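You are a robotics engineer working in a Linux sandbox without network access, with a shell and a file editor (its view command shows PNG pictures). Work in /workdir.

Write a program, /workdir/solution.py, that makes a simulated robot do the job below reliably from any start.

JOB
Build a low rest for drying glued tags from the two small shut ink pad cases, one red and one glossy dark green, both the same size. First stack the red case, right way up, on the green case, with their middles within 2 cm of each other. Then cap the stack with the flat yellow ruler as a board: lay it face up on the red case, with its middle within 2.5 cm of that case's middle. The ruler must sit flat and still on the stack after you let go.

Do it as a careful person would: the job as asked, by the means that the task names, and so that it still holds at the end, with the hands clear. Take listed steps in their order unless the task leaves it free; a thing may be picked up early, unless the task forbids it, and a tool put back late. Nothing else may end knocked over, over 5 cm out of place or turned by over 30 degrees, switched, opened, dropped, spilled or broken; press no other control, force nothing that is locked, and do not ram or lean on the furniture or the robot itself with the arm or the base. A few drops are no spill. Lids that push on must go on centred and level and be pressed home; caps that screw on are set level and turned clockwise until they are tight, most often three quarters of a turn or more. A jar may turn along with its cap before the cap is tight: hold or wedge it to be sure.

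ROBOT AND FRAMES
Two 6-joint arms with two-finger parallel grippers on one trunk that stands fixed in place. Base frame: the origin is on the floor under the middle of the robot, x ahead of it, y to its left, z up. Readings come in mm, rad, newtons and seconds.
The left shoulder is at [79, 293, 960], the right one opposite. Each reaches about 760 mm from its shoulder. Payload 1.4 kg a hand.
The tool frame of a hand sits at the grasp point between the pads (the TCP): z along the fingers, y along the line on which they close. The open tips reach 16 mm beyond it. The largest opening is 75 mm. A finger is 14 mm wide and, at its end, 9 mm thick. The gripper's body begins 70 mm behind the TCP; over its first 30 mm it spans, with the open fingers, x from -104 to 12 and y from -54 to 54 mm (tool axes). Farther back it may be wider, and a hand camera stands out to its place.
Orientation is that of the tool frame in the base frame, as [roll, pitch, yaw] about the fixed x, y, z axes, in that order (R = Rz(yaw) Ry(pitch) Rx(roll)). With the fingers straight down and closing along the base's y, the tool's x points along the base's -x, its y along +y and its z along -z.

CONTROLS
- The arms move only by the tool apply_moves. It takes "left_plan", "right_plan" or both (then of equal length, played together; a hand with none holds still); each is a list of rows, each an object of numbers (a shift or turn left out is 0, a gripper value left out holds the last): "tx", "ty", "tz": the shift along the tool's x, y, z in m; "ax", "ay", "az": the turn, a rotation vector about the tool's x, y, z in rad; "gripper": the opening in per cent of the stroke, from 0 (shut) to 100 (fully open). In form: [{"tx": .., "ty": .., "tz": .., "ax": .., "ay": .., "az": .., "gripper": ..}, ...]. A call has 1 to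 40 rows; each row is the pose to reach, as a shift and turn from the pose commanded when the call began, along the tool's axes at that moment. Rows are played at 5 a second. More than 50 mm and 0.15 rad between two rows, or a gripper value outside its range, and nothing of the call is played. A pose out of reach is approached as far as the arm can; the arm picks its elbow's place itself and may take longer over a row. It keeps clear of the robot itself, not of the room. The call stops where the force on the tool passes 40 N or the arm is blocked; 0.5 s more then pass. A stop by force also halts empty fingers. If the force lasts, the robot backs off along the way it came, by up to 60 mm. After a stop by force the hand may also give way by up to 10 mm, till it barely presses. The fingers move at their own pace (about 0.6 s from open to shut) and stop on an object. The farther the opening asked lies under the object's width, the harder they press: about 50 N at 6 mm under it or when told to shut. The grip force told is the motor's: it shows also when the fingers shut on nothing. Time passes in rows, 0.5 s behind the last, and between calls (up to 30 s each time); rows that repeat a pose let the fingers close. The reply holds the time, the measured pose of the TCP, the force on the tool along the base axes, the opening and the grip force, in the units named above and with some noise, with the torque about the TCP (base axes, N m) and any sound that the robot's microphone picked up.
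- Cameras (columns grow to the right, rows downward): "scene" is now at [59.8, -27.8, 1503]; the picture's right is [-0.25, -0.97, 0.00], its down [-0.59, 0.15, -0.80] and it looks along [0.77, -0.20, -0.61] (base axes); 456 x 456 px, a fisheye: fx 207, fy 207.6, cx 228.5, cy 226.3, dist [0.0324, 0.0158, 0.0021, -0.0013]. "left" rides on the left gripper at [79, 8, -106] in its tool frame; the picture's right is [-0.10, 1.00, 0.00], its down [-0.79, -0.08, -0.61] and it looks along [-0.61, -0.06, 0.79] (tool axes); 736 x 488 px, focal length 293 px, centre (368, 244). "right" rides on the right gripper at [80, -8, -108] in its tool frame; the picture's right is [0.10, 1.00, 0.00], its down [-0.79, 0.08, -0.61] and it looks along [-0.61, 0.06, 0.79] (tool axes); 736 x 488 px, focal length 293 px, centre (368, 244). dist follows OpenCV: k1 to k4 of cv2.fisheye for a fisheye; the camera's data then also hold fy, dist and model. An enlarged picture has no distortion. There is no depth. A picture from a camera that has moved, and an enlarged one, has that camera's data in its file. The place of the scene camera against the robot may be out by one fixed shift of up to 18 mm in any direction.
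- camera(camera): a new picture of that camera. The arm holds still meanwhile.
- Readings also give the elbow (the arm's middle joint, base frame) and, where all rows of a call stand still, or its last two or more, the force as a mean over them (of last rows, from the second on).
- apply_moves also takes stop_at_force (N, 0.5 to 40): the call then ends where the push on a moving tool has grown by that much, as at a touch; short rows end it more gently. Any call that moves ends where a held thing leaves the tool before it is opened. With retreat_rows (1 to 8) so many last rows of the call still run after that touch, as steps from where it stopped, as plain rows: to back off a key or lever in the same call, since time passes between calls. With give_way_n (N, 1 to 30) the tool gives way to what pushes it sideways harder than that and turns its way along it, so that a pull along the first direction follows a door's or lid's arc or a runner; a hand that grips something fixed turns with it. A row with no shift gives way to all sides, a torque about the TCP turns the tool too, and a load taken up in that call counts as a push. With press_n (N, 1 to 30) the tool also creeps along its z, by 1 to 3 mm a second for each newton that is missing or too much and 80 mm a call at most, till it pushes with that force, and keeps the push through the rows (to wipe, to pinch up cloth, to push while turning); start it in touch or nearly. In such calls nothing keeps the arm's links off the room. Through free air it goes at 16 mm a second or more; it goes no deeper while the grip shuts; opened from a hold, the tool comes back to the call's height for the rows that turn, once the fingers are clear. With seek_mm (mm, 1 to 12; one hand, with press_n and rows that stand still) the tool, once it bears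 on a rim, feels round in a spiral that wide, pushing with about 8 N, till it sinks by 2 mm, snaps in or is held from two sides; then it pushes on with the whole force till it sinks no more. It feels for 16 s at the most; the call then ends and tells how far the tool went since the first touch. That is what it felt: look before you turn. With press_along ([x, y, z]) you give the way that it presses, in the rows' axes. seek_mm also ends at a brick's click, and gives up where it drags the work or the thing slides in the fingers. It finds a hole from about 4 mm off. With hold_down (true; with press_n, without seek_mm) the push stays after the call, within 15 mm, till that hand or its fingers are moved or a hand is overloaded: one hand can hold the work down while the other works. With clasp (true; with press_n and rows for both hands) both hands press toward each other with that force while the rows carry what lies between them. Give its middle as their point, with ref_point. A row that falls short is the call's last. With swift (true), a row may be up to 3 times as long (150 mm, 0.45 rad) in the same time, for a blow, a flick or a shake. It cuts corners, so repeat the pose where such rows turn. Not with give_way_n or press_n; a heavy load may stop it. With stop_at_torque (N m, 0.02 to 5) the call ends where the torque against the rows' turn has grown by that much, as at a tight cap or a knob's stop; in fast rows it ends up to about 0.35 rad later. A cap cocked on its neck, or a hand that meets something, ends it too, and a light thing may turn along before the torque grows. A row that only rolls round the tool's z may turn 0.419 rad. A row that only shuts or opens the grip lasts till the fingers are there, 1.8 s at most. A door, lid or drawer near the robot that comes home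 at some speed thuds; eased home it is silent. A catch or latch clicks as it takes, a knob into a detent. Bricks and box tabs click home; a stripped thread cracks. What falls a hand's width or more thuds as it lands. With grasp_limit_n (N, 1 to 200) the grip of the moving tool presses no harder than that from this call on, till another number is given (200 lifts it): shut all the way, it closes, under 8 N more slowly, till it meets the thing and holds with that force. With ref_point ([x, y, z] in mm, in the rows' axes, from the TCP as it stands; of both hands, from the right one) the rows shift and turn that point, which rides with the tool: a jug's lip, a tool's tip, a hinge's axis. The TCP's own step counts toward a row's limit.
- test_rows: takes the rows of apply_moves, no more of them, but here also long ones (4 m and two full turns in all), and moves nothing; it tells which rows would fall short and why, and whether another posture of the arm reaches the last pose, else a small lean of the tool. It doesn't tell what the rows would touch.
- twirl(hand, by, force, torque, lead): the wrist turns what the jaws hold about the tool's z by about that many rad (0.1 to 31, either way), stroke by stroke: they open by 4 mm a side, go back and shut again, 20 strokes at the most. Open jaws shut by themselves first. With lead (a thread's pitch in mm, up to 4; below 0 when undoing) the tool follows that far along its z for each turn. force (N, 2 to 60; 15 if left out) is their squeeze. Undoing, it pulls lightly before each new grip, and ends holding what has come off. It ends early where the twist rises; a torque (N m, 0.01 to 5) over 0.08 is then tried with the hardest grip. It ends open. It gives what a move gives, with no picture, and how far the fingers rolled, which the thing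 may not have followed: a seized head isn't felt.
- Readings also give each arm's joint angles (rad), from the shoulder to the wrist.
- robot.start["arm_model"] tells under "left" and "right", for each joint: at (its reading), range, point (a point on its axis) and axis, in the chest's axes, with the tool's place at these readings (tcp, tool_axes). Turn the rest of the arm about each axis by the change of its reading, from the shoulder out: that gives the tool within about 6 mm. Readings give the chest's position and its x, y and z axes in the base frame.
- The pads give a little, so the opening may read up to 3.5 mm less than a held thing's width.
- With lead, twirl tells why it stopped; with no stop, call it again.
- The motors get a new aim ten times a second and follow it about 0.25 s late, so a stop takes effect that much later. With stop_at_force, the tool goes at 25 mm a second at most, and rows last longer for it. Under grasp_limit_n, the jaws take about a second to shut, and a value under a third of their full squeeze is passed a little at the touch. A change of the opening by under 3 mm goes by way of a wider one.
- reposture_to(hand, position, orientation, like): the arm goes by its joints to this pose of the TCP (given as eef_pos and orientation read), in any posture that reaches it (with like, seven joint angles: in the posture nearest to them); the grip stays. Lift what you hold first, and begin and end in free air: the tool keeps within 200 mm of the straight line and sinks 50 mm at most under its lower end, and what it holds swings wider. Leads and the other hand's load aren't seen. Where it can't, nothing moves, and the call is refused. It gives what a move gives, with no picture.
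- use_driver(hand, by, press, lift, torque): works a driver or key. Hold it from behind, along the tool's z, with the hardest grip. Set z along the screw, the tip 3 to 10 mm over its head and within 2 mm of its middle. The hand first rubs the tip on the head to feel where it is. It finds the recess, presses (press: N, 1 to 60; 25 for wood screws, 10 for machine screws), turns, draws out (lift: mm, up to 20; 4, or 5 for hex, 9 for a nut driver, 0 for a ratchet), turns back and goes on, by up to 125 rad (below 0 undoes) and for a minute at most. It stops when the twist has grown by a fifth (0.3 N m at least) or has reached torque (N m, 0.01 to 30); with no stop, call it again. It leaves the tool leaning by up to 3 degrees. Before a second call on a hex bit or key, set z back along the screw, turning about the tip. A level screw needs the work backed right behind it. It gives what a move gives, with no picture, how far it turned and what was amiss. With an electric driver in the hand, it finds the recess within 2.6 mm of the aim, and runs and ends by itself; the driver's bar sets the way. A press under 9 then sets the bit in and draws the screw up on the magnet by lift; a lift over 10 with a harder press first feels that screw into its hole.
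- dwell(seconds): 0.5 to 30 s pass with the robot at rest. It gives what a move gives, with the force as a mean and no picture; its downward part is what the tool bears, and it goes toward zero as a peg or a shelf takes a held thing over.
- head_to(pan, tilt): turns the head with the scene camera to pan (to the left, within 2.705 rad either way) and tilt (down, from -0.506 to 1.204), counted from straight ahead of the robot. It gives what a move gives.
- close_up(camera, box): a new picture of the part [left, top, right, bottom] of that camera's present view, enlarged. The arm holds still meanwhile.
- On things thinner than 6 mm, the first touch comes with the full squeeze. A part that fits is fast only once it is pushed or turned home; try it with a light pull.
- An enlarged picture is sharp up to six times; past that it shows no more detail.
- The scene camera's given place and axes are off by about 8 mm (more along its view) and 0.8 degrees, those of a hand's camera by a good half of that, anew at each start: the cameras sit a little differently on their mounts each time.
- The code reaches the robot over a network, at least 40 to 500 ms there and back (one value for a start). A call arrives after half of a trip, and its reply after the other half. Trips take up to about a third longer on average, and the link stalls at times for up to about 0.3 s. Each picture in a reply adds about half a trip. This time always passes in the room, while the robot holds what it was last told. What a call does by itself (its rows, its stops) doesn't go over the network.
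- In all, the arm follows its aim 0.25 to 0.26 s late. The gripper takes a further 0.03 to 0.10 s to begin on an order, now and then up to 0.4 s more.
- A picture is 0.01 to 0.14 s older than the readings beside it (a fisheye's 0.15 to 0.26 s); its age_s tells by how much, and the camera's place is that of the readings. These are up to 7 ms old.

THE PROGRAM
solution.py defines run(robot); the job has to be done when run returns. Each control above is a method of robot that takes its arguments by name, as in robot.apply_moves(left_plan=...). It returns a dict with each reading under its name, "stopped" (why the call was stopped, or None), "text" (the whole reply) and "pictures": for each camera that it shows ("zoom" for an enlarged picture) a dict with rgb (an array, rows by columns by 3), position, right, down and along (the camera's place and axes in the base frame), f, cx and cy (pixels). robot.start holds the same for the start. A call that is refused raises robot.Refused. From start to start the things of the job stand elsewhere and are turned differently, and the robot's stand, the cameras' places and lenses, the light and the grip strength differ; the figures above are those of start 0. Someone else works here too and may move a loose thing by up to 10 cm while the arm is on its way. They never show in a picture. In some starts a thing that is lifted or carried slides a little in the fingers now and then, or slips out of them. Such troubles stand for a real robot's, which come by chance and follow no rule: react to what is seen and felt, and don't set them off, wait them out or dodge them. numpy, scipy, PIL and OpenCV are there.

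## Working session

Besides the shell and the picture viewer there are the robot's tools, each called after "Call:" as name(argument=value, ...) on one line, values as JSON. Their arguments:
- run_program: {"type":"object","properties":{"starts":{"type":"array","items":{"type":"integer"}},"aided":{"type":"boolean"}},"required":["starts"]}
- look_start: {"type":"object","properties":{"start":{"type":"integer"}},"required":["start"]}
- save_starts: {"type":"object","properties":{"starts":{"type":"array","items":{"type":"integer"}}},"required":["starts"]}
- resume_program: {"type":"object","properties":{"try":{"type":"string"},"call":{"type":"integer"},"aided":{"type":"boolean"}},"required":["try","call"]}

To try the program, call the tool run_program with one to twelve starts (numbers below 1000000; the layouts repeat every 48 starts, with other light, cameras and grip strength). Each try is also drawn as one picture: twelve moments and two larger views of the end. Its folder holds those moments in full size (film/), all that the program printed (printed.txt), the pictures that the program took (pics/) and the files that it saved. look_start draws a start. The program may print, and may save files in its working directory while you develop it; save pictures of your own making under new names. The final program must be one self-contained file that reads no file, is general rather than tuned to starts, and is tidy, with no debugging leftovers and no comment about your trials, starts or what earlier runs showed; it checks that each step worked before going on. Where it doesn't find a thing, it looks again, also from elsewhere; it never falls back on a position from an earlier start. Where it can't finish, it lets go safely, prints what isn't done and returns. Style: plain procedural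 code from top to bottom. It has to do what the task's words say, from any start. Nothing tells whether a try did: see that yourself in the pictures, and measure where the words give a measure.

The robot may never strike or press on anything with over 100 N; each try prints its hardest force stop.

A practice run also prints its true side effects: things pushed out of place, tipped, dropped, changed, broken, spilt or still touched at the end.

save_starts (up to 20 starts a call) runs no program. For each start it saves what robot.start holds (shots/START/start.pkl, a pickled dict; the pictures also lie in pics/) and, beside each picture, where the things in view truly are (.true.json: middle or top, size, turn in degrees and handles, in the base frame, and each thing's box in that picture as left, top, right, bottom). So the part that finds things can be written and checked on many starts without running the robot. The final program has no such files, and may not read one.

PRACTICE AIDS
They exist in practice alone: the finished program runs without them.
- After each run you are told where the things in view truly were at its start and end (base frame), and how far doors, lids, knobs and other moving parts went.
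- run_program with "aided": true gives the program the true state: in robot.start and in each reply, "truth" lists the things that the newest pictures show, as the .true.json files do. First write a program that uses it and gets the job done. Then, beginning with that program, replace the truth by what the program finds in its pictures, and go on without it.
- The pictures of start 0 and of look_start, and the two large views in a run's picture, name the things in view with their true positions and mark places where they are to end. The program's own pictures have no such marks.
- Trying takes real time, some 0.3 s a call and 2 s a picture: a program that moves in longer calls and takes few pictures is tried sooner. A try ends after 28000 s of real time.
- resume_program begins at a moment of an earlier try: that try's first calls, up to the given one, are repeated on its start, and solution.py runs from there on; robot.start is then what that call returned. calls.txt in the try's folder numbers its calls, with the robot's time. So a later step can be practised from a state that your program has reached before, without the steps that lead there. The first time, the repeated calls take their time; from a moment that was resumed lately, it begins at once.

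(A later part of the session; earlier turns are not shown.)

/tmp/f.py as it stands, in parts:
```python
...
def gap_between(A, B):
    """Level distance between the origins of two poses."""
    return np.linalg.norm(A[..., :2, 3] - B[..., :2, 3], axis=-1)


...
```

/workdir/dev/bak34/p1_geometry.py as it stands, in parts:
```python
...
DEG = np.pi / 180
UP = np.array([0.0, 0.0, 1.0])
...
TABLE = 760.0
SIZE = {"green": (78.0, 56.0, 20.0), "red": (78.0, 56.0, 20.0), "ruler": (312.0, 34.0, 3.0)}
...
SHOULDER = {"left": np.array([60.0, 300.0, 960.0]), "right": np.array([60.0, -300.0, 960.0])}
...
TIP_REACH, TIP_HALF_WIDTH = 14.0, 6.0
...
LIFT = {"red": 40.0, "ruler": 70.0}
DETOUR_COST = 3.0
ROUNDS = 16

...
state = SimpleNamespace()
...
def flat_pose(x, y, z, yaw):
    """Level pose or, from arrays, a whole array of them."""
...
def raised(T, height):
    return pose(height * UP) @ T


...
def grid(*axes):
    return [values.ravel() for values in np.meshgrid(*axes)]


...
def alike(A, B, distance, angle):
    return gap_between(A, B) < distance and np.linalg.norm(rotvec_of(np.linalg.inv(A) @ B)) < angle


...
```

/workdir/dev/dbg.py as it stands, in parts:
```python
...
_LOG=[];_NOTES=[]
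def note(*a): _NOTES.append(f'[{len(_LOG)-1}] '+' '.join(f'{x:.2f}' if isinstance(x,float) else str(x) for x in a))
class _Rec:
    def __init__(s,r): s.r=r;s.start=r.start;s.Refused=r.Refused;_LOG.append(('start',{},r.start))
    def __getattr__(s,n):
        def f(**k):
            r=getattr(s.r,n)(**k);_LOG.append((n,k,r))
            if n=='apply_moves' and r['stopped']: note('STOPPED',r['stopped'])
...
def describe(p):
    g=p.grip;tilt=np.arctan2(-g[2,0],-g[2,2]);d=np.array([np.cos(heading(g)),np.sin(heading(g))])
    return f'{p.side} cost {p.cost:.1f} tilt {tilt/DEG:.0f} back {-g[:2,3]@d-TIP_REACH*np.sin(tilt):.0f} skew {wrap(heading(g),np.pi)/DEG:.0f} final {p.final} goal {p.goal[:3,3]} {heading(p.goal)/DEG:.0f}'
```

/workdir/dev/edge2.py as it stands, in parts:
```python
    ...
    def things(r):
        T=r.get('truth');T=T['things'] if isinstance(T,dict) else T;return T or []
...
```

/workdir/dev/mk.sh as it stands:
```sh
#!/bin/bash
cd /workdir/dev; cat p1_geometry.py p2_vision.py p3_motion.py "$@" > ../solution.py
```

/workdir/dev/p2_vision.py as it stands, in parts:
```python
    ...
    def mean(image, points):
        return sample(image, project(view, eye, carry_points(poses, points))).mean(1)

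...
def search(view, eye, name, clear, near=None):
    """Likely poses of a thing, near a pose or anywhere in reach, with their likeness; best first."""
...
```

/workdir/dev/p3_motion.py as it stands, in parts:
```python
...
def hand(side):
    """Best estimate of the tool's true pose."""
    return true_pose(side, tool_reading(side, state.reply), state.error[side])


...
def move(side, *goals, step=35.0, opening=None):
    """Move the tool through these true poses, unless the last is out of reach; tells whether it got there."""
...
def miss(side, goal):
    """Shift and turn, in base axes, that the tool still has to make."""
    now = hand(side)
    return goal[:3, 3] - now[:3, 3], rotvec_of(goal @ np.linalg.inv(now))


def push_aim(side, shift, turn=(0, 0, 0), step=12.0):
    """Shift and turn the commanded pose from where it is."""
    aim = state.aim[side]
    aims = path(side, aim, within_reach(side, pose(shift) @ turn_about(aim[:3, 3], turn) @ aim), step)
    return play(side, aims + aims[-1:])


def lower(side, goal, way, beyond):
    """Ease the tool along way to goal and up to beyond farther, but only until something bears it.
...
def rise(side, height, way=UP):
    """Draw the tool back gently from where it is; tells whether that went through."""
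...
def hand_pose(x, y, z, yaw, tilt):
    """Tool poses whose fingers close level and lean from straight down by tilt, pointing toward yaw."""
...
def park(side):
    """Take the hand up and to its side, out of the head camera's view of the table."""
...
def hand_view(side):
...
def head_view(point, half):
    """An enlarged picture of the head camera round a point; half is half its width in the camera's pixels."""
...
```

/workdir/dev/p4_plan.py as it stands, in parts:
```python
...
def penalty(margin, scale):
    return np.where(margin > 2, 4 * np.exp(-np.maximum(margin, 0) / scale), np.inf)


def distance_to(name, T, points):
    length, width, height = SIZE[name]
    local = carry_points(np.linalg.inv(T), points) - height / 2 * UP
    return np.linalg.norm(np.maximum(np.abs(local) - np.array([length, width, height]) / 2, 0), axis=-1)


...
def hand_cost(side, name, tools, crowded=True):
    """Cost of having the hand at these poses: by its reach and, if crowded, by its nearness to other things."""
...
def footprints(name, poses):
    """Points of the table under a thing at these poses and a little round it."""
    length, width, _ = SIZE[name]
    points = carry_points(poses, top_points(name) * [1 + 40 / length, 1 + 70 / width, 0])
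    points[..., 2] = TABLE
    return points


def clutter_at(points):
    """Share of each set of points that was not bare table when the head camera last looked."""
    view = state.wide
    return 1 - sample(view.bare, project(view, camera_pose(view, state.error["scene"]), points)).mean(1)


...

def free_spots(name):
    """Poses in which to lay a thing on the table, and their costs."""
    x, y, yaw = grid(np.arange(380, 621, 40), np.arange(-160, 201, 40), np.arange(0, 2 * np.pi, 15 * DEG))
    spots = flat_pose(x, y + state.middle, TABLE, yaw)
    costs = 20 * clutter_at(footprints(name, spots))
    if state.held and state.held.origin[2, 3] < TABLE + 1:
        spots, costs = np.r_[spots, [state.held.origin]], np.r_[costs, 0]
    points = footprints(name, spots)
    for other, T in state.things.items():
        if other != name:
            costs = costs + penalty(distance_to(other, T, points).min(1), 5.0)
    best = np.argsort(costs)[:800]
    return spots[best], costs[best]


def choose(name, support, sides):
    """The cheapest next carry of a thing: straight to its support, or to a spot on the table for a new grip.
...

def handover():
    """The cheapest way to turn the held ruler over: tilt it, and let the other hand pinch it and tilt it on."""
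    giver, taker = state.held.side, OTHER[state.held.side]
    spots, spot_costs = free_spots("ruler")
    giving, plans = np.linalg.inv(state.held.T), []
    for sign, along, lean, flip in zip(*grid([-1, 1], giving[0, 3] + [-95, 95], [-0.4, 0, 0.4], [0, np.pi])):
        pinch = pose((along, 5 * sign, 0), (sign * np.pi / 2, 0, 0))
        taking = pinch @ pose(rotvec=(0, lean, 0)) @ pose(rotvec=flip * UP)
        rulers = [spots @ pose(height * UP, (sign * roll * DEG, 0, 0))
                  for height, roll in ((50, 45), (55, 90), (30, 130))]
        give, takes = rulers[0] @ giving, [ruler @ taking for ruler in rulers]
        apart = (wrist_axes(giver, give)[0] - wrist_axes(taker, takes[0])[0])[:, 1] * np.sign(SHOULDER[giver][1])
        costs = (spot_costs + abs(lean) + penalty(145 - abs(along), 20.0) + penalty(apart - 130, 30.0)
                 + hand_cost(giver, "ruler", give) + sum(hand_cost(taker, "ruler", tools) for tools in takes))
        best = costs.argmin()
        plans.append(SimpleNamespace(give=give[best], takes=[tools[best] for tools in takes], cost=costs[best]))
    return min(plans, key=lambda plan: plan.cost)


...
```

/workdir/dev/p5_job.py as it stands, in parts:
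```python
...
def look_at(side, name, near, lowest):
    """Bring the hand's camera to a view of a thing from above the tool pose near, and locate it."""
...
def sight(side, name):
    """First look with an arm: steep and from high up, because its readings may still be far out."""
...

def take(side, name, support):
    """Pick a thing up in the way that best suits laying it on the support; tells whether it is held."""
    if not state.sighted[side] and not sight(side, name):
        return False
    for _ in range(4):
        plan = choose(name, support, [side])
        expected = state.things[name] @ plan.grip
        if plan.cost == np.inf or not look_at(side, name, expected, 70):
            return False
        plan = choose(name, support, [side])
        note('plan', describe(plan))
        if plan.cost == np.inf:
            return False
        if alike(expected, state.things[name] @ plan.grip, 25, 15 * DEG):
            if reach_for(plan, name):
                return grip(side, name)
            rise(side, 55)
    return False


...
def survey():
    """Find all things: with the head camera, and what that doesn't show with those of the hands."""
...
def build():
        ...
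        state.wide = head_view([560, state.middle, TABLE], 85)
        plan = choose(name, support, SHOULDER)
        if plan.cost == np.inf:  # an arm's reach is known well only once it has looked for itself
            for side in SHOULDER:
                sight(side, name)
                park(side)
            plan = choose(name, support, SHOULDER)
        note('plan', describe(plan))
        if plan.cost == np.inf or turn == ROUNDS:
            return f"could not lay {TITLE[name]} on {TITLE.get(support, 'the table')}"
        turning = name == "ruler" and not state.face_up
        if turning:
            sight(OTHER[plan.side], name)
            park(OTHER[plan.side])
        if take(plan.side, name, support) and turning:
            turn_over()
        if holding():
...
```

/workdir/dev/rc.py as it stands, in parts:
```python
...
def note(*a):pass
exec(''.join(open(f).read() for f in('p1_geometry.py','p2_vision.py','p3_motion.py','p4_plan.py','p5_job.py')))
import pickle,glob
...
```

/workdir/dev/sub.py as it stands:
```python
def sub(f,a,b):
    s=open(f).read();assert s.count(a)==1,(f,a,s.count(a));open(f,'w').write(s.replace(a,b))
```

View /workdir/pics/s.png

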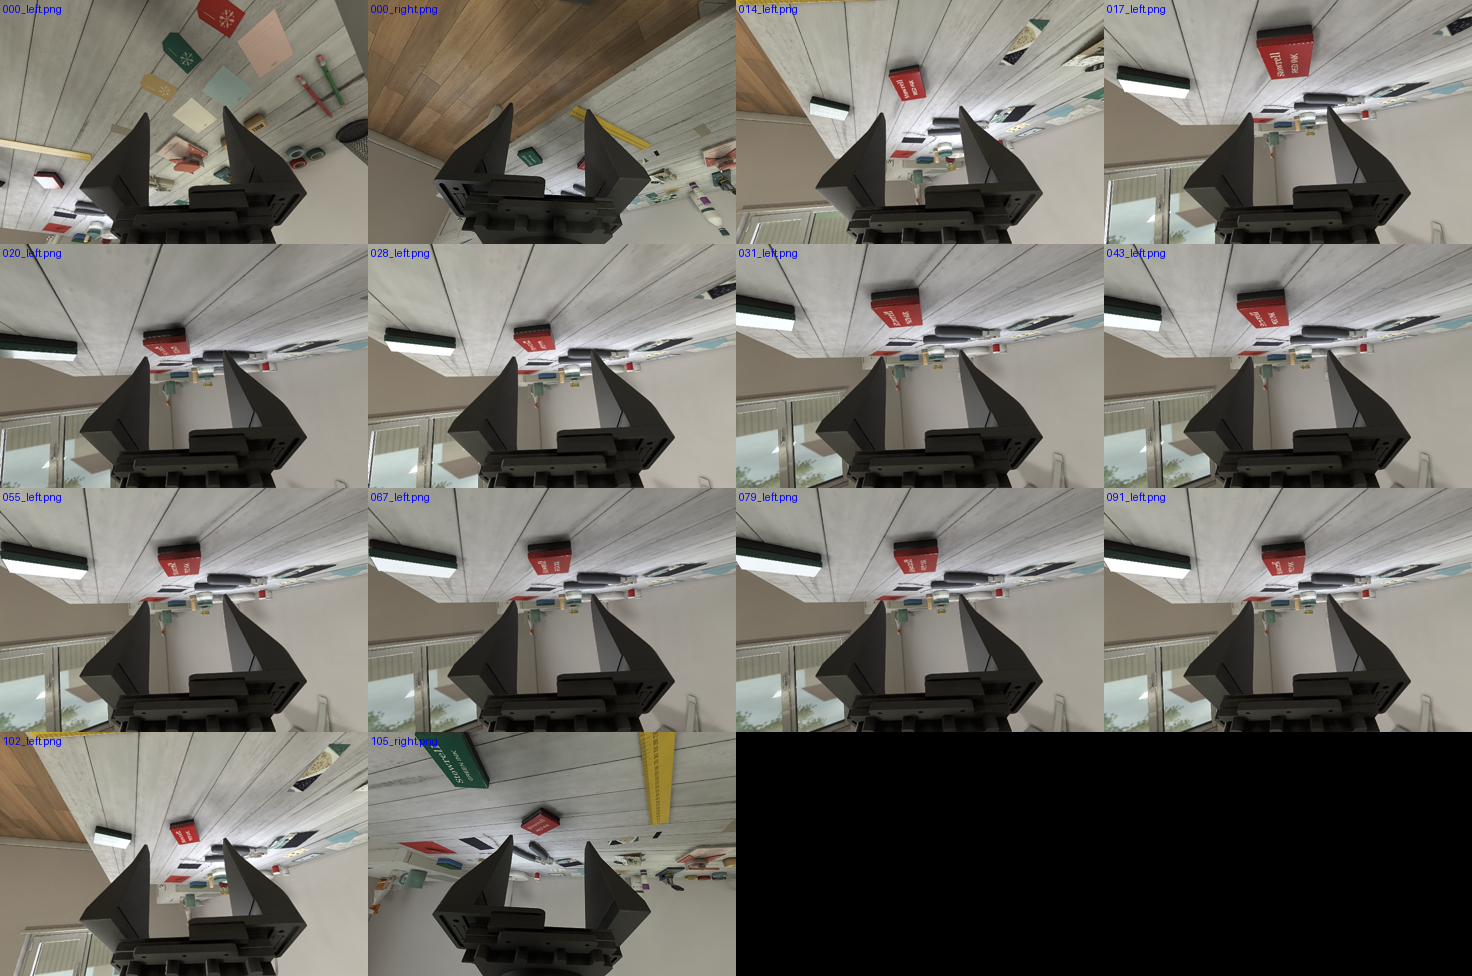

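Call:
run_program(starts=[605], aided=true)

```text
start 605: the program ran to its end; ended at 299 s after 176 calls; force stops 0; side effects: none; picture: runs/041_start605/film.png
truly, at the start (base frame, mm): ink pad middle [657.0, 47.0, 768.0], turned 166.0 degrees; ink pad middle [641.0, -163.0, 768.0], turned -150.0 degrees; ruler middle [503.0, 88.0, 761.0], turned -115.0 degrees; gift tag middle [311.0, 523.0, 760.0], turned 40.0 degrees; gift tag middle [371.0, 470.0, 760.0], turned 53.0 degrees; gift tag middle [262.0, 587.0, 760.0], turned 57.0 degrees; journal card middle [392.0, 612.0, 760.0], turned -40.0 degrees; journal card middle [456.0, 541.0, 760.0], turned -49.0 degrees; journal card middle [318.0, 672.0, 760.0], turned -52.0 degrees; rubber stamp middle [484.0, 682.0, 773.0], turned -50.0 degrees; card scrap middle [481.0, 361.0, 760.0], turned -31.0 degrees; rubber stamp middle [537.0, 629.0, 773.0], turned -41.0 degrees; corner rounder lever middle [587.0, 510.0, 809.0], turned to -0.0 degrees (shut 0.0, open 16.0); corner rounder punch middle [594.0, 516.0, 791.0], slid to -0.0 (shut 0.0, open 7.0); corner rounder middle [576.0, 499.0, 783.0], turned -45.0 degrees; pencil middle [435.0, 810.0, 764.0], turned 47.0 degrees
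truly, at the end (base frame, mm): ink pad middle [645.0, -161.0, 788.0], turned -166.0 degrees; ink pad middle [641.0, -163.0, 768.0], turned -150.0 degrees; ruler middle [645.0, -163.0, 801.0], turned -155.0 degrees; gift tag middle [262.0, 587.0, 760.0], turned 57.0 degrees; gift tag middle [311.0, 523.0, 760.0], turned 40.0 degrees; journal card middle [318.0, 672.0, 760.0], turned -52.0 degrees; gift tag middle [371.0, 470.0, 760.0], turned 53.0 degrees; journal card middle [392.0, 612.0, 760.0], turned -40.0 degrees; journal card middle [456.0, 541.0, 760.0], turned -49.0 degrees; rubber stamp middle [484.0, 682.0, 773.0], turned -50.0 degrees; rubber stamp middle [537.0, 629.0, 773.0], turned -41.0 degrees; card scrap middle [481.0, 361.0, 760.0], turned -31.0 degrees; corner rounder lever middle [587.0, 510.0, 809.0], turned to -0.0 degrees (shut 0.0, open 16.0); pencil middle [435.0, 810.0, 764.0], turned 47.0 degrees; corner rounder punch middle [594.0, 516.0, 791.0], slid to -0.0 (shut 0.0, open 7.0); corner rounder middle [576.0, 499.0, 783.0], turned -45.0 degrees
truly, parts that move: corner rounder lever turns from 0 (shut) to 16 (open) degrees: -0 at the start, -0 to -0 on the way, -0 at the end; corner rounder punch slides from 0 (shut) to 7 (open) mm: -0 at the start, -0 to -0 on the way, -0 at the end; green ink pad lid turns from 0 (shut) to 150 (open) degrees: -0 at the start, -0 to -0 on the way, -0 at the end; red ink pad lid turns from 0 (shut) to 150 (open) degrees: -0 at the start, -0 to -0 on the way, -0 at the end; punch pliers handle turns from 0 (shut) to 19 (open) degrees: -0 at the start, -0 to -0 on the way, -0 at the end; finished flipbook cover turns from 0 (shut) to 160 (open) degrees: -0 at the start, -0 to -0 on the way, -0 at the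 end; finished flipbook flap turns from -8 (shut) to 150 (open) degrees: -0 at the start, -0 to -0 on the way, -0 at the end; closure flap turns from 0 (shut) to 178 (open) degrees: 163 at the start, 163 to 163 on the way, 163 at the end
The red case lies on the green one, and the ruler on top.
```

```bash
cd /workdir; grep -v truth runs/041_start605/notes.txt | head -70; cat dev/feas.py | head -60; cat dev/reach.py | head -60
```

```text
[6] face scene 0.1813908 1.00
[6] look scene ruler True [505.2 112.5 760. ] 65   err [-0.3  0.2 -0.2] [-0.7  3.1 11.1] 0.2s
[7] look scene red True [659.5  69.2 760. ] -15   err [ 0.1  0.7 -0.6] [-4.   8.   5.4] 0.3s
[8] look scene green True [ 645.5 -139.7  760. ] 30   err [ 0.   0.6 -0.6] [-6.2  5.9  6.3] 0.5s
[8] SURVEY [] gaps [209.4, 159.2]
[9] plan left cost 4.2 tilt 44 back 0 skew 0 final False goal [380.  166.8 760. ] 15
[11] look left red True [660.2  71.2 760. ] -14 moved [0.2 2. ] 0.4  err [ 0.4 -1.7 -0.2  0.3] [-4.1 20.3  2.2] 1.1s
[13] look left red True [660.9  71.  760. ] -14 moved [0.8 0. ] -0.3  err [ 0.5 -1.7 -0.2  0.6] [-5.1 18.9  1.3] 0.7s
[13] plan left cost 4.4 tilt 44 back 4 skew 0 final False goal [380.  166.8 760. ] 15
[15] look left red False    err [ 0.5 -1.7 -0.2  0.6] [-5.1 18.9  1.3] 0.3s
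[18]   rise [  0.4  -0.2 -10. ] [ 0.1 -0.1  0. ]
[21] look left red True [587.5  61.9 760. ] -17 moved [-68.9 -27.2] -2.6  err [ 0.5 -1.6 -0.3  0.7] [-4.6 18.7  0.7] 1.1s
[21] plan left cost 3.8 tilt 35 back 0 skew 0 final False goal [380.  166.8 760. ] 15
[23] look left red True [586.8  62.2 760. ] -17 moved [-0.8  0.1] -0.4  err [ 0.5 -1.6 -0.2  0.7] [-4.5 18.7  1. ] 0.8s
[23] plan left cost 3.8 tilt 35 back 0 skew 0 final False goal [380.  166.8 760. ] 15
[25] look left red True [587.2  61.9 760. ] -18 moved [ 0.4 -0.1] -0.3  err [ 0.5 -1.7 -0.2  0.6] [-4.8 18.8  0.5] 0.8s
[27]   lower [  0.6  -0.5 -16.8] lag 5.76 [0.3 0.  0. ] [4.8, -1.6, 0.0]
[28]   lower [  0.8  -0.2 -15.4] lag 7.36 [ 0.3  0.  -0.1] [-1.5, 1.3, 1.6]
[29]   lower [  0.2   0.8 -11.6] lag 6.66 [-0.4 -0.1  0. ] [-5.6, 2.2, 2.1]
[30]   lower [ 0.5  0.5 -7.9] lag 5.96 [-0.4 -0.2 -0. ] [-2.2, 1.2, 1.3]
[31]   lower [ 0.7  0.5 -4.9] lag 5.96 [-0.  -0.3 -0.1] [-4.0, 2.9, 1.9]
[32]   lower [ 0.5  0.1 -1.5] lag 5.02 [-0.  -0.4 -0.1] [-3.6, 2.1, 2.1]
[33]   lower [-2.4  2.2 -2.1] lag 7.02 [-0.1  0.6 -0. ] [0.5, 0.1, 0.9]
[34]   lower [-1.3  1.8  0.6] lag 5.82 [-0.2  0.5 -0.2] [1.8, -0.1, 0.0]
[35] look left red True [587.6  62.1 760. ] -18 moved [0.4 0.3] 0.2  err [ 0.5 -1.9 -0.2  0.7] [-5.  18.3 -0.8] 0.6s
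[35] down False True [-1.   3.   1.7] [ 0.6  2.6 -2.4]
[36] width 55.30
[37] hold True [-0.5  0.   0.7] [-0.   0.1 -0. ] red sunk -0.7
[40]   rise [  4.5  -1.9 -10.1] [ 0.  -1.  -0.1]
[42] hold True [-0.3 -0.   0. ] [-0.   0.1 -0. ] red sunk -0.0
[42] plan left cost 3.5 tilt 36 back -3 skew -0 final False goal [380.  166.8 760. ] 15
[44] hold True [0.4 0.  0. ] [ 0.  -0.2 -0. ] red sunk -0.1
[45]   lower [  0.7   0.2 -15.8] lag 0.76 [-0.3 -0.2 -0.3] [1.1, 0.7, 0.4]
[46]   lower [  1.   -1.  -12.5] lag 0.56 [ 0.4 -0.2  0.1] [0.4, 2.3, 0.0]
[47]   lower [ 0.6 -0.8 -9. ] lag 0.06 [ 0.4 -0.2  0.1] [-0.1, 1.7, 1.4]
[48]   lower [-0.9  1.  -5.8] lag -0.24 [-0.1  0.3  0.3] [0.4, -0.1, 1.3]
[49]   lower [-0.3  0.8 -3.1] lag 0.06 [0.  0.4 0.2] [-0.3, 1.5, 1.4]
[50]   lower [-1.1  0.5 -1.4] lag 1.36 [-0.3  0.3  0.1] [0.3, -1.2, 1.2]
[51]   lower [-0.2  0.4  0.5] lag 2.46 [-0.1  0.1 -0.1] [-1.8, 2.3, 2.1]
[52]   lower [-0.2  0.7  0.6] lag 5.36 [-0.1  0.2 -0.2] [-3.3, 1.8, 4.9]
[53]   lower [-0.8 -0.2  0.9] lag 8.06 [-0.1  0.2 -0.1] [-3.4, 2.3, 6.4]
[54]   lower [-1.1 -0.   1.1] lag 10.86 [-0.   0.3 -0.2] [-3.5, 1.7, 10.5]
[54] down True [-1.1 -0.   1.1]
[56] hold True [0.1 0.  0.2] [ 0.  -0.7 -0. ] red sunk -0.3
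[61]   rise [ -1.2   0.9 -14.6] [-0.6  0.6  0.5]
[63] look left red True [382.2 168.9 760. ] 15 moved [1.1 2.5] 0.6  err [ 0.  -2.4 -0.8  0.3] [-6.8 22.7 -0.1] 0.6s
[68] face scene 0.1812643 1.00
[68] look scene ruler True [507.  110.2 760. ] 65 moved [0.7 1.5] -0.2  err [ 0.   0.7 -0.6] [-6.   5.6  7.6] 0.6s
[69] look scene green True [ 647.6 -141.   760. ] 30 moved [-0.2  1.6] -0.5  err [-0.   0.8 -0.7] [-6.4  4.7  6.8] 0.5s
[69] SURVEY [] gaps [408.3, 139.0]
[70] plan right cost 0.4 tilt 35 back 4 skew 0 final True goal [ 647.6 -141.   780. ] 15
[73] look right red True [381.8 167.5 760. ] 15 moved [-0.3 -1.2] -0.2  err [ 0.4 -2.4  0.9 -0.2] [-5.8 22.6 -4.1] 0.9s
[75] look right red True [381.5 168.1 760. ] 16 moved [-0.1  0.6] 0.2  err [ 0.3 -2.3  0.5 -0.5] [-3.5 22.3 -3.5] 0.5s
[75] plan right cost 0.4 tilt 35 back 0 skew 0 final True goal [ 646.6 -140.8  780. ] 15
[77] look right red True [382.1 168.2 760. ] 15 moved [ 0.5 -0.1] -0.1  err [ 0.3 -2.3  0.5 -0.5] [-3.6 21.8 -3.7] 0.5s
[79]   lower [ -1.7  -1.2 -18.3] lag 7.23 [0.3 0.3 0. ] [-0.6, -1.5, 1.0]
[80]   lower [ -0.1   0.4 -15.3] lag 7.33 [0.1 0.1 0.1] [0.3, 1.6, 1.7]
[81]   lower [  0.7   0.8 -11.4] lag 6.43 [-0.3  0.   0. ] [-0.6, -2.1, 1.2]
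[82]   lower [ 0.2  0.7 -7.8] lag 5.83 [-0.3  0.   0. ] [1.0, 0.8, 0.7]
[83]   lower [-0.1  0.3 -5.8] lag 6.83 [-0.3  0.1 -0.1] [-0.9, -1.6, 1.6]
[84]   lower [-0.2 -0.  -2.3] lag 6.23 [-0.4  0.1 -0.1] [-0.7, -1.7, 1.5]
[85]   lower [-0.4 -0.8 -1.6] lag 7.03 [-0.1  0.1 -0.2] [0.1, 0.7, 1.5]
[86]   lower [-0.7 -0.4 -1.2] lag 8.03 [0.1 0.2 0. ] [1.1, -0.1, 1.8]
[87] look right red True [383.1 168.1 760. ] 16 moved [ 1.  -0.3] 0.0  err [ 0.3 -2.3  0.6 -0.5] [-3.  21.5 -4. ] 0.5s
[87] down False True [-0.6  0.2 -0.9] [1.  0.4 0.4]
[88] width 54.60
[89] hold True [-0.2  0.   0.3] [0.  0.9 0. ] red sunk -0.3
[92]   rise [  2.2   2.5 -10.9] [-0.3 -0.4  0.2]
[94] hold True [0.4 0.  0.7] [ 0.  -1.1  0. ] red sunk -0.7
[94] plan right cost 0.1 tilt 35 back -0 skew -0 final True goal [ 644.  -139.4  780. ] 15
import pickle,sys,glob,copy,json
from multiprocessing import Pool
exec(open('p1_geometry.py').read()+open('p2_vision.py').read()+open('p3_motion.py').read()+open('p4_plan.py').read())
np.set_printoptions(suppress=True,linewidth=200,precision=0)
state.error={'left':np.zeros(7),'right':np.zeros(7)};state.held=None
state.mount={s:pose((80,0,-107)) for s in SHOULDER}
LAY=pickle.load(open('lay.pkl','rb'))
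def one(s):
    rng=np.random.default_rng(s);out=[];cnt={'red':[0,0],'ruler':[0,0]}
    for name in('red','ruler'):
        tools,gc=grips(name)
        for k in range(150):
            th={n:flat_pose(*p[:2],TABLE,p[3]*DEG) for n,p in LAY[s].items()}
            if name=='ruler': th['red']=raised(th['green'],20)
            a=rng.uniform(0,2*np.pi);d=rng.uniform(50,100);th[name]=pose((d*np.cos(a),d*np.sin(a),0))@th[name]@flat_pose(0,0,0,rng.uniform(-6,6)*DEG)
            P=carry_points(th[name],top_points(name)*[1.05,1.2,0]+[0,0,1])
            if min(distance_to(o,T,P).min() for o,T in th.items() if o!=name)<10: continue
            state.things=th;c=[(gc+hand_cost(side,name,th[name]@tools)).min() for side in SHOULDER];cnt[name][0]+=1
            if min(c)==np.inf:
                cnt[name][1]+=1;free=min((gc+hand_cost(side,name,th[name]@tools,False)).min() for side in SHOULDER)
                out.append((name,'crowd' if free<np.inf else 'reach'))
    return s,cnt,{k:out.count(k) for k in set(out)}
with Pool(2) as p:
    R=p.map(one,sorted(LAY))
for s,c,o in R:
    if o: print(s,LAY[s]['red'],o,c)
for n in('red','ruler'): print(n,sum(c[n][1] for _,c,_ in R)/sum(c[n][0] for _,c,_ in R))
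import pickle,numpy as np
from kin import *
st=pickle.load(open('../shots/0/start.pkl','rb'))
m=arm_model(st,'right')
for q in ([0,0,0,0,np.pi/2,0],[0,np.pi/2,0,0,np.pi/2,0]):
    p,R,J,P=fk(m,np.array(q),True); print(P.round(1),p.round(1),R.round(2))
for z in (790,):
  print('z',z,' max distance from shoulder axis; rows tilt, cols az rel')
  azs=(0,20,40,60,80,100,120,140)
  print('   ',azs)
  for t in (-50,-35,-20,0,10,20,30,35,40,45,50,55,60):
    row=[]
    for a in azs:
        best=0
        for r in range(800,300,-5):
            q,e=ik(m,np.array([60+r,-300,z]),tool_R(np.radians(a),np.radians(t)),elbow_min=0.35)
            if e<1: best=r;break
        row.append(best)
    print(t,row)
```

```bash
cd /workdir/dev; sed -i 's/c=\[(gc+hand_cost(side,name,th\[name\]@tools)).min() for side in SHOULDER\]/c=[(gc+approaches(side,name,tools)[1]).min() for side in SHOULDER]/' feas.py; nproc; time python feas.py; grep -h "moved" ../runs/0[23]*/notes.txt | grep -E "look" | python -c "
import sys,re,collections
c=collections.Counter()
for l in sys.stdin:
    m=re.search(r'look (\w+) (\w+) True.*moved \[\s*(\S+)\s+(\S+)\s*\]',l)
    if m and m[1]!='scene' and (float(m[3])**2+float(m[4])**2)**.5>40: c[m[2]]+=1
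print(c)"; ls -d ../runs/0[23]*/notes.txt | wc -l
```

```text
2
21 [611.  57. 768. -67.] {('red', 'reach'): 4} {'red': [132, 4], 'ruler': [150, 0]}
29 [657.  47. 768. 166.] {('red', 'reach'): 9} {'red': [148, 9], 'ruler': [150, 0]}
red 0.0033028455284552847
ruler 0.0
Counter({'red': 15, 'ruler': 7, 'green': 2})
74
real	0m53.457s
user	1m40.267s
sys	0m2.233s
```

```bash
cd /workdir/dev; grep -H "moved" ../runs/0[1234]*/notes.txt | grep -E "look" | python -c "
import sys,re,collections
for l in sys.stdin:
    m=re.search(r'look (\w+) (\w+) True.*moved \[\s*(\S+)\s+(\S+)\s*\]',l)
    if m and m[2]=='green' and (float(m[3])**2+float(m[4])**2)**.5>25: print(l[:170].strip())
"; cat p4_plan.py | sed -n 1,60p | head -5; cat kin.py | head -40
```

```text
../runs/017_start4/notes.txt:[32] look right green True [698.5  42.2 760. ] 115 moved [ -6.9 -32.8] -37.8  err [ 0.4  2.1  0.9 -3.3] [-5.8 15.2 -2. ] 1.6s
../runs/023_start114/notes.txt:[36] look right green True [ 542.1 -133.3  760. ] 51 moved [ 21.9 -12.3] -0.2  err [ 0.2  4.8 -0.2 -3.2] [18.2 16.1  0.4] 2.2s
../runs/023_start114/notes.txt:[44] look right green True [ 482.  -146.3  760. ] -37 moved [-57.1  42. ] -87.1  err [ 0.3  4.3 -0.9 -3.9] [13.6 14.2  2.2] 2.0s
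../runs/023_start114/notes.txt:[50] look right green True [ 530.7 -125.7  760. ] 51 moved [26.2 45.9] 88.1  err [ 0.2  4.3 -1.5 -3.9] [13.6 14.8 -5.3] 3.4s
../runs/033_start180/notes.txt:[96] look right green True [ 689.9 -114.4  760. ] 73 moved [-25.7   8.8] 1.2  err [-0.3 -0.7 -1.   1.6] [-18.9 -26.9  -0.4] 0.9s

# ---------------------------------------------------------------- planning

def grips(name):
    """Ways to hold a thing across its width, as tool poses in its frame, and a cost for each."""
import numpy as np
from scipy.spatial.transform import Rotation as Rot
JI=[0,1,3,4,5,6]
def rot(axis,a):
    x,y,z=axis; c,s=np.cos(a),np.sin(a); C=1-c
    return np.array([[c+x*x*C,x*y*C-z*s,x*z*C+y*s],[y*x*C+z*s,c+y*y*C,y*z*C-x*s],[z*x*C-y*s,z*y*C+x*s,c+z*z*C]])
def arm_model(start,side):
    m=start['arm_model'][side]
    ax=np.array(m['axis'])[JI]; ax/=np.linalg.norm(ax,axis=1)[:,None]
    o=np.array(start['chest position'])
    U,_,Vt=np.linalg.svd(np.array(m['tool_axes']).T)
    return dict(q0=np.array(m['at'])[JI],lim=np.array(m['range'])[JI],pt=np.array(m['point'])[JI]+o,ax=ax,tcp=np.array(m['tcp'])+o,R=U@Vt)
def fk(m,q,jac=False):
    R=np.eye(3);t=np.zeros(3);P=[];A=[]
    for i in range(6):
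        P.append(R@m['pt'][i]+t);A.append(R@m['ax'][i])
        Ri=rot(m['ax'][i],q[i]-m['q0'][i])
        t=t+R@(m['pt'][i]-Ri@m['pt'][i]);R=R@Ri
    p=R@m['tcp']+t;Rt=R@m['R']
    if not jac: return p,Rt
    P=np.array(P);A=np.array(A)
    return p,Rt,np.vstack([np.cross(A,p-P).T,A.T]),P
def ik(m,p,R,q=None,margin=0.0,elbow_min=0.26):
    lo=m['lim'][:,0]+margin;hi=m['lim'][:,1]-margin;lo[2]=elbow_min
    if q is None:
        d=p-m['pt'][0]; q=np.array([np.arctan2(d[1],d[0])*m['ax'][0][2],0.8,1.3,0.8,1.57,0.])
        _,R0=fk(m,q); v=Rot.from_matrix(R0.T@R).as_rotvec(); 
        _,_,J,_=fk(m,q,True); q[5]=np.clip(v[2]*(J[3:,5]@R0[:,2]),lo[5],hi[5])
    q=q.copy()
    for it in range(60):
        pp,RR,J,_=fk(m,q,True)
        e=np.r_[p-pp,200*Rot.from_matrix(R@RR.T).as_rotvec()];J[3:]*=200
        if np.linalg.norm(e)<0.3: break
        dq=np.linalg.solve(J.T@J+25*np.eye(6),J.T@e)
        dq*=min(1,0.4/np.abs(dq).max())
        q=np.clip(q+dq,lo,hi)
    return q,np.linalg.norm(e)
def tool_R(az,tilt):
    """fingers lean by tilt from straight down toward azimuth az; closing axis level"""
    f=np.array([np.cos(az),np.sin(az),0]);y=np.array([-f[1],f[0],0]);z=f*np.sin(tilt)+np.array([0,0,-np.cos(tilt)])
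```

```bash
cd /workdir/dev; mkdir -p bak40; cp p?_*.py dbg.py bak40/; cat > ed.py <<'EOF'
from sub import sub
sub('p1_geometry.py','DETOUR_COST = 3.0\n','PULL = 80.0  # how far a case that is out of reach is slid nearer\nDETOUR_COST = 3.0\n')
sub('p4_plan.py','''    costs = 20 * clutter_at(footprints(name, spots))
    if state.held and state.held.origin[2, 3] < TABLE + 1:
        spots, costs = np.r_[spots, [state.held.origin]], np.r_[costs, 0]
    points = footprints(name, spots)
    for other, T in state.things.items():
        if other != name:
            costs = costs + penalty(distance_to(other, T, points).min(1), 5.0)
    best''','''    costs = 20 * clutter_at(footprints(name, spots))
    if state.held and state.held.origin[2, 3] < TABLE + 1:
        spots, costs = np.r_[spots, [state.held.origin]], np.r_[costs, 0]
    costs = costs + crowding(name, spots)
    best''')
sub('p4_plan.py','''def free_spots(name):''','''def crowding(name, spots):
    """Cost of having a thing on the table at these poses, by its nearness to the other two."""
    points = footprints(name, spots)
    return sum(penalty(distance_to(other, T, points).min(1), 5.0) for other, T in state.things.items() if other != name)


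def free_spots(name):''')
sub('p4_plan.py','''def handover():''','''def plan_pull(side):
    """The cheapest way to set the shut fingertips on the red case's lid and slide it nearer over the table.

    A hand that is rolled to one side can lean farther, and so reach farther, before its camera meets the table.
    """
    T = state.things["red"]
    out = np.arctan2(*(T[1::-1, 3] - SHOULDER[side][1::-1]))
    short, tilt, roll, aside = grid([0, 5, 10], DEG * np.arange(30, 67, 4), DEG * np.array([-45, 0, 45]),
                                    DEG * np.arange(-60, 61, 20))
    tips = flat_pose(*T[:2, 3], TABLE + SIZE["red"][2], out) @ hand_pose(-short, 0, TIP_HALF_WIDTH, 0, tilt)
    tools = tips @ flat_pose(0, 0, -TIP_REACH, roll)
    pulls = flat_pose(-PULL * np.cos(out + aside), -PULL * np.sin(out + aside), 0, 0)
    costs = (short / 5 + tilt + np.abs(roll) + 2 * aside ** 2 + 20 * clutter_at(footprints("red", pulls @ T))
             + crowding("red", pulls @ T) + hand_cost(side, "red", tools) + hand_cost(side, "red", pulls @ tools))
    best = costs.argmin()
    note('pull', side, costs[best], short[best], tilt[best] / DEG, roll[best] / DEG, aside[best] / DEG)
    return SimpleNamespace(side=side, press=tools[best], pull=pulls[best], cost=costs[best])


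def handover():''')
sub('p5_job.py','''def take(side, name, support):''','''def draw_nearer(sides):
    """Slide the red case, which no grip can reach, toward a shoulder; tells whether there was a way to try."""
    plan = min(map(plan_pull, sides), key=lambda plan: plan.cost)
    side, before = plan.side, state.things["red"]
    if plan.cost == np.inf or before[2, 3] > TABLE + 1:
        return False
    print("The red case is out of reach for a grip; sliding it nearer.")
    if look_at(side, "red", plan.press, 60) and alike(before, state.things["red"], 20, 10 * DEG):
        plan = plan_pull(side)
        if plan.cost < np.inf and move(side, raised(plan.press, 45), raised(plan.press, 16), step=15.0, opening=0):
            if lower(side, plan.press, -UP, 8.0) and push_aim(side, plan.pull[:3, 3], step=6.0):
                state.things["red"] = plan.pull @ state.things["red"]
            note('pulled', miss(side, plan.pull @ plan.press)[0], state.reply[side + "_contact_force"])
            rise(side, 55)
    return True


def take(side, name, support):''')
sub('p5_job.py','''        note('plan', describe(plan))
        if plan.cost == np.inf:
            return False
        if alike(''','''        note('plan', describe(plan))
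        if plan.cost == np.inf:
            if name == "red":
                draw_nearer([side])
            return False
        if alike(''')
sub('p5_job.py','''        if plan.cost == np.inf or turn == ROUNDS:''','''        if plan.cost == np.inf and turn < ROUNDS and name == "red" and draw_nearer(SHOULDER):
            continue
        if plan.cost == np.inf or turn == ROUNDS:''')
sub('dbg.py',"def __init__(s,r): s.r=r;s.start=r.start;s.Refused=r.Refused;_LOG.append(('start',{},r.start))","""def __init__(s,r):
        s.r=r;s.start=r.start;s.Refused=r.Refused
        if len(r.start.get('pictures') or {})<3: s.start={**r.start,'pictures':{c:r.camera(camera=c)['pictures'][c] for c in('scene','left','right')}}
        _LOG.append(('start',{},s.start))""")
EOF
PYTHONPATH=. python ed.py; sed -n 85,130p p5_job.py; ./mk.sh p4_plan.py p5_job.py dbg.py
```

```text
def draw_nearer(sides):
    """Slide the red case, which no grip can reach, toward a shoulder; tells whether there was a way to try."""
    plan = min(map(plan_pull, sides), key=lambda plan: plan.cost)
    side, before = plan.side, state.things["red"]
    if plan.cost == np.inf or before[2, 3] > TABLE + 1:
        return False
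    print("The red case is out of reach for a grip; sliding it nearer.")
    if look_at(side, "red", plan.press, 60) and alike(before, state.things["red"], 20, 10 * DEG):
        plan = plan_pull(side)
        if plan.cost < np.inf and move(side, raised(plan.press, 45), raised(plan.press, 16), step=15.0, opening=0):
            if lower(side, plan.press, -UP, 8.0) and push_aim(side, plan.pull[:3, 3], step=6.0):
                state.things["red"] = plan.pull @ state.things["red"]
            note('pulled', miss(side, plan.pull @ plan.press)[0], state.reply[side + "_contact_force"])
            rise(side, 55)
    return True


def take(side, name, support):
    """Pick a thing up in the way that best suits laying it on the support; tells whether it is held."""
    if not state.sighted[side] and not sight(side, name):
        return False
    for _ in range(4):
        plan = choose(name, support, [side])
        expected = state.things[name] @ plan.grip
        if plan.cost == np.inf or not look_at(side, name, expected, 70):
            return False
        plan = choose(name, support, [side])
        note('plan', describe(plan))
        if plan.cost == np.inf:
            if name == "red":
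                draw_nearer([side])
            return False
        if alike(expected, state.things[name] @ plan.grip, 25, 15 * DEG):
            if reach_for(plan, name):
                return grip(side, name)
            rise(side, 55)
    return False


def plan_carry(support):
    """Where the held thing goes next: to its support or a spot on the table, and failing these straight down.

    A case that has sunk in the fingers can swing open and hang by its lid, so it is laid down for a new grip.
    """
    held = state.held
```

Call:
resume_program(try="040_start605", call=24, aided=true)

```text
start 605: the program ran to its end; ended at 350 s after 183 calls; force stops 0; side effects: none; picture: runs/042_start605/film.png
truly, at the start (base frame, mm): ink pad middle [657.0, 47.0, 768.0], turned 166.0 degrees; ink pad middle [641.0, -163.0, 768.0], turned -150.0 degrees; ruler middle [503.0, 88.0, 761.0], turned -115.0 degrees; gift tag middle [311.0, 523.0, 760.0], turned 40.0 degrees; gift tag middle [371.0, 470.0, 760.0], turned 53.0 degrees; gift tag middle [262.0, 587.0, 760.0], turned 57.0 degrees; journal card middle [392.0, 612.0, 760.0], turned -40.0 degrees; journal card middle [456.0, 541.0, 760.0], turned -49.0 degrees; journal card middle [318.0, 672.0, 760.0], turned -52.0 degrees; rubber stamp middle [484.0, 682.0, 773.0], turned -50.0 degrees; card scrap middle [481.0, 361.0, 760.0], turned -31.0 degrees; rubber stamp middle [537.0, 629.0, 773.0], turned -41.0 degrees; corner rounder lever middle [587.0, 510.0, 809.0], turned to -0.0 degrees (shut 0.0, open 16.0); corner rounder punch middle [594.0, 516.0, 791.0], slid to -0.0 (shut 0.0, open 7.0); corner rounder middle [576.0, 499.0, 783.0], turned -45.0 degrees; pencil middle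 [435.0, 810.0, 764.0], turned 47.0 degrees
truly, at the end (base frame, mm): ink pad middle [644.0, -163.0, 788.0], turned -154.0 degrees; ink pad middle [641.0, -163.0, 768.0], turned -150.0 degrees; ruler middle [643.0, -165.0, 801.0], turned -154.0 degrees; gift tag middle [262.0, 587.0, 760.0], turned 57.0 degrees; gift tag middle [311.0, 523.0, 760.0], turned 40.0 degrees; journal card middle [318.0, 672.0, 760.0], turned -52.0 degrees; gift tag middle [371.0, 470.0, 760.0], turned 53.0 degrees; journal card middle [392.0, 612.0, 760.0], turned -40.0 degrees; journal card middle [456.0, 541.0, 760.0], turned -49.0 degrees; rubber stamp middle [484.0, 682.0, 773.0], turned -50.0 degrees; rubber stamp middle [537.0, 629.0, 773.0], turned -41.0 degrees; card scrap middle [481.0, 361.0, 760.0], turned -31.0 degrees; pencil middle [403.0, 827.0, 764.0], turned 43.0 degrees; corner rounder lever middle [587.0, 510.0, 809.0], turned to -0.0 degrees (shut 0.0, open 16.0); pencil middle [435.0, 810.0, 764.0], turned 47.0 degrees; corner rounder punch middle [594.0, 516.0, 791.0], slid to -0.0 (shut 0.0, open 7.0)
truly, parts that move: corner rounder lever turns from 0 (shut) to 16 (open) degrees: -0 at the start, -0 to -0 on the way, -0 at the end; corner rounder punch slides from 0 (shut) to 7 (open) mm: -0 at the start, -0 to -0 on the way, -0 at the end; green ink pad lid turns from 0 (shut) to 150 (open) degrees: -0 at the start, -0 to -0 on the way, -0 at the end; red ink pad lid turns from 0 (shut) to 150 (open) degrees: -0 at the start, -0 to -0 on the way, -0 at the end; punch pliers handle turns from 0 (shut) to 19 (open) degrees: -0 at the start, -0 to -0 on the way, -0 at the end; finished flipbook cover turns from 0 (shut) to 160 (open) degrees: -0 at the start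, -0 to -0 on the way, -0 at the end; finished flipbook flap turns from -8 (shut) to 150 (open) degrees: -0 at the start, -0 to -0 on the way, -0 at the end; closure flap turns from 0 (shut) to 178 (open) degrees: 163 at the start, 163 to 163 on the way, 163 at the end
The red case lies on the green one, and the ruler on top.
```

```bash
cd /workdir; head -60 runs/042_start605/notes.txt | cut -c1-220; cat runs/042_start605/printed.txt
```

```text
[5] face scene 0.17903268 1.00
[5] look scene ruler True [505.3 112.4 760. ] 65   err [-0.3  0.2 -0.2] [-0.7  3.  11.2] 0.2s
[6] look scene red True [715.7  22.9 760. ] -12   err [-0.3  0.5 -0.4] [-2.   3.4  7.4] 0.3s
[7] look scene green True [ 642.7 -140.4  760. ] 30   err [-0.4  0.6 -0.5] [-4.3  1.7  5.9] 0.5s
[7] SURVEY [] gaps [180.5, 228.9]
[8] plan left cost 6.2 tilt 50 back 31 skew 0 final True goal [ 639.6 -138.   780. ] -35
[10]    truth ink p [715.0, 1.0, 768.0] 168.0 0 | ink p [641.0, -163.0, 768.0] -150.0 0 | ruler [503.0, 88.0, 761.0] -115.0 0
[10] look left red True [717.   25.2 760. ] -12 moved [0.2 1. ] 0.2  err [ 0.4 -1.3 -0.3  0.7] [-4.7 20.1  6.2] 1.6s
[12]    truth ink p [715.0, 1.0, 768.0] 168.0 0 | ink p [641.0, -163.0, 768.0] -150.0 0 | ruler [503.0, 88.0, 761.0] -115.0 0
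[12] look left red True [715.9  24.2 760. ] -12 moved [-0.8 -1.3] -0.0  err [ 0.3 -1.8 -0.1  0.9] [-8.7 19.7  0.9] 1.0s
[12] plan left cost 10.0 tilt 50 back 31 skew 0 final False goal [580.  -1. 760.] 0
[14]    truth ink p [715.0, 1.0, 768.0] 168.0 0 | ink p [641.0, -163.0, 768.0] -150.0 0 | ruler [503.0, 88.0, 761.0] -115.0 0
[14] look left red True [716.1  23.9 760. ] -13 moved [ 0.2 -0.2] -0.1  err [ 0.4 -1.9 -0.2  0.9] [-9.4 18.7 -0.2] 1.0s
[16]   lower [  2.6   1.9 -18.2] lag 7.27 [-0.3 -0.5  0. ] [5.0, -2.7, -1.8]
[17]   lower [  2.3   0.8 -15.6] lag 7.67 [-0.3 -0.5 -0.1] [1.1, 0.1, -0.3]
[18]   lower [ -0.2   1.5 -18.8] lag 13.77 [-0.2  0.2  0.1] [-1.4, 0.7, 0.3]
[19]   lower [  0.3   0.4 -12.3] lag 10.27 [-0.  -0.   0.1] [-2.5, 0.4, 0.3]
[20]   lower [ -0.6   0.6 -12. ] lag 12.97 [-0.1  0.3  0.2] [-0.2, -0.2, 1.1]
[21]   lower [ -0.9   0.5 -11.7] lag 15.67 [-0.1  0.4  0.2] [-1.9, 1.4, 1.0]
[22]   lower [ 2.4 -0.2 -4.7] lag 11.67 [-0.1 -0.2 -0.3] [-11.7, 6.5, 3.1]
[23]   lower [ 0.2 -0.6 -5.8] lag 15.10 [ 0.3  0.1 -0.1] [-2.2, 0.9, 1.6]
[24]   lower [-0.3  0.3 -4.4] lag 16.58 [ 0.3  0.1 -0.1] [-2.1, 1.3, 1.8]
[25]   lower [-0.7  0.2 -4.5] lag 18.87 [ 0.   0.2 -0.1] [-1.7, 1.1, 2.5]
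[26]   lower [ 0.  -0.6  0.4] lag 16.22 [ 0.1  0.2 -0.1] [-5.2, 2.4, 1.8]
[27]    truth ink p [715.0, 1.0, 768.0] 168.0 0 | ink p [641.0, -163.0, 768.0] -150.0 0 | ruler [503.0, 88.0, 761.0] -115.0 0
[27] look left red True [716.8  25.2 760. ] -12 moved [0.4 1.4] 0.0  err [ 0.3 -1.9 -0.3  1. ] [-9.5 18.4 -0.5] 0.5s
[27] down False True [1.1 1.1 0.8] [-1.2  1.4  0.1]
[28] width 55.30
[29]    truth ink p [717.0, 0.0, 768.0] 168.0 0 | ink p [641.0, -163.0, 768.0] -150.0 0 | ruler [503.0, 88.0, 761.0] -115.0 0
[29] hold True [ 0.2 -0.   1.9] [-0.  -2.3 -0. ] red sunk -0.7
[32]   rise [  1.7  -0.9 -17.1] [ 0.  -1.  -0.1]
[34]    truth ink p [719.0, -2.0, 819.0] 168.0 2 | ink p [641.0, -163.0, 768.0] -150.0 0 | ruler [503.0, 88.0, 761.0] -115.0 0
[34] hold True [-4.1  0.  -0.3] [ 0.   1.6 -0. ] red sunk -0.4
[34] plan left cost 3.7 tilt 49 back 28 skew 0 final False goal [380. 159. 760.] 30
[37]    truth ink p [384.0, 139.0, 793.0] -150.0 2 | ink p [641.0, -163.0, 768.0] -150.0 0 | ruler [503.0, 88.0, 761.0] -115.0 0
[37] hold True [ 0.9 -0.  -0.4] [-0.  0. -0.] red sunk -0.0
[38]   lower [  3.2   0.1 -20.2] lag 5.64 [-0.1 -0.8 -0.4] [-1.2, 2.2, 0.0]
[39]   lower [  1.5  -0.3 -17.1] lag 5.54 [ 0.1 -0.3 -0.1] [-1.0, 1.4, 1.8]
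[40]   lower [ -1.6   1.4 -14.8] lag 6.14 [-0.3  0.1  0.6] [0.6, -2.8, -0.6]
[41]   lower [ -0.3   1.5 -12.6] lag 6.94 [-0.2  0.   0.2] [0.0, 0.9, 0.2]
[42]   lower [-0.6  1.6 -9.4] lag 6.74 [-0.2  0.   0.2] [-1.3, 0.5, 1.2]
[43]   lower [-0.8  1.  -6.9] lag 7.24 [-0.2  0.1  0.2] [-0.7, -0.4, 0.8]
[44]   lower [ 0.9 -0.5 -3.4] lag 6.74 [-0.1  0.  -0.1] [-0.9, 1.2, 2.0]
[45]   lower [ 0.6 -1.2  0.2] lag 6.24 [ 0.1  0.1 -0.3] [-0.6, 0.8, 1.2]
[46]   lower [-0.5 -1.3  0.9] lag 8.44 [ 0.1  0.6 -0.2] [-0.7, 0.9, 3.0]
[47]   lower [-1.  -1.3  1.2] lag 11.24 [ 0.4  0.8 -0.2] [-0.9, 3.0, 3.6]
[48]   lower [-2.1 -1.6  1.6] lag 13.84 [ 0.4  1.  -0.6] [-1.4, -0.4, 5.3]
[48] down True [-2.1 -1.6  1.6]
[50]    truth ink p [388.0, 140.0, 769.0] -150.0 1 | ink p [641.0, -163.0, 768.0] -150.0 0 | ruler [503.0, 88.0, 761.0] -115.0 0
[50] hold True [3.6 0.  2. ] [-0.  -3.6  0. ] red sunk -0.1
[55]   rise [ -2.1   2.7 -21.6] [-0.8  0.3  1. ]
[57]    truth ink p [388.0, 138.0, 768.0] -150.0 0 | ink p [641.0, -163.0, 768.0] -150.0 0 | ruler [503.0, 88.0, 761.0] -115.0 0
[57] look left red True [388.5 161.7 760. ] 31 moved [3.1 0.8] 0.5  err [ 0.2 -2.2 -1.1 -0. ] [-9.4 21.6 -0.3] 0.6s
[62] face scene 0.18678302 1.00
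[62] look scene ruler True [504.6 110.3 760. ] 65 moved [0.1 0.9] 0.1  err [-0.3  0.6 -0.6] [-4.6  2.4  6.7] 0.3s
[63] look scene green True [ 644.8 -140.3  760. ] 30 moved [-2.2  0.1] 0.0  err [-0.3  0.7 -0.7] [-5.6  1.5  6.1] 0.3s
[63] SURVEY [] gaps [395.1, 126.1]
[64] plan right cost 0.4 tilt 35 back 4 skew 0 final True goal [ 644.8 -140.3  780. ] 25
[67]    truth ink p [388.0, 138.0, 768.0] -150.0 0 | ink p [641.0, -163.0, 768.0] -150.0 0 | ruler [503.0, 88.0, 761.0] -115.0 0
[67] look right red True [389.  159.9 760. ] 30 moved [-0.7 -0.9] 0.1  err [ 0.4 -2.5  1.4 -0.1] [-9.6 24.2 -5.8] 0.7s
The red case lies on the green one, and the ruler on top.
```

```bash
cd /workdir/dev; cat > tp.py <<'EOF'

def _truth(tag,side):
    state.robot.camera(camera=side)
def build():
    survey()
    state.middle = np.mean([T[1, 3] for T in state.things.values()]) / 2
    state.wide = head_view([560, state.middle, TABLE], 85)
    for side in SHOULDER:
        sight(side,'red');park(side)
    draw_nearer(SHOULDER)
    side=min(SHOULDER,key=lambda s:gap_between(hand(s),state.things['red']))
    hand_view(side)
    survey()
    note('after',describe(choose('red','green',SHOULDER)))
    return 'test'
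EOF
./mk.sh p4_plan.py p5_job.py tp.py dbg.py
```

```text
(no output)
```

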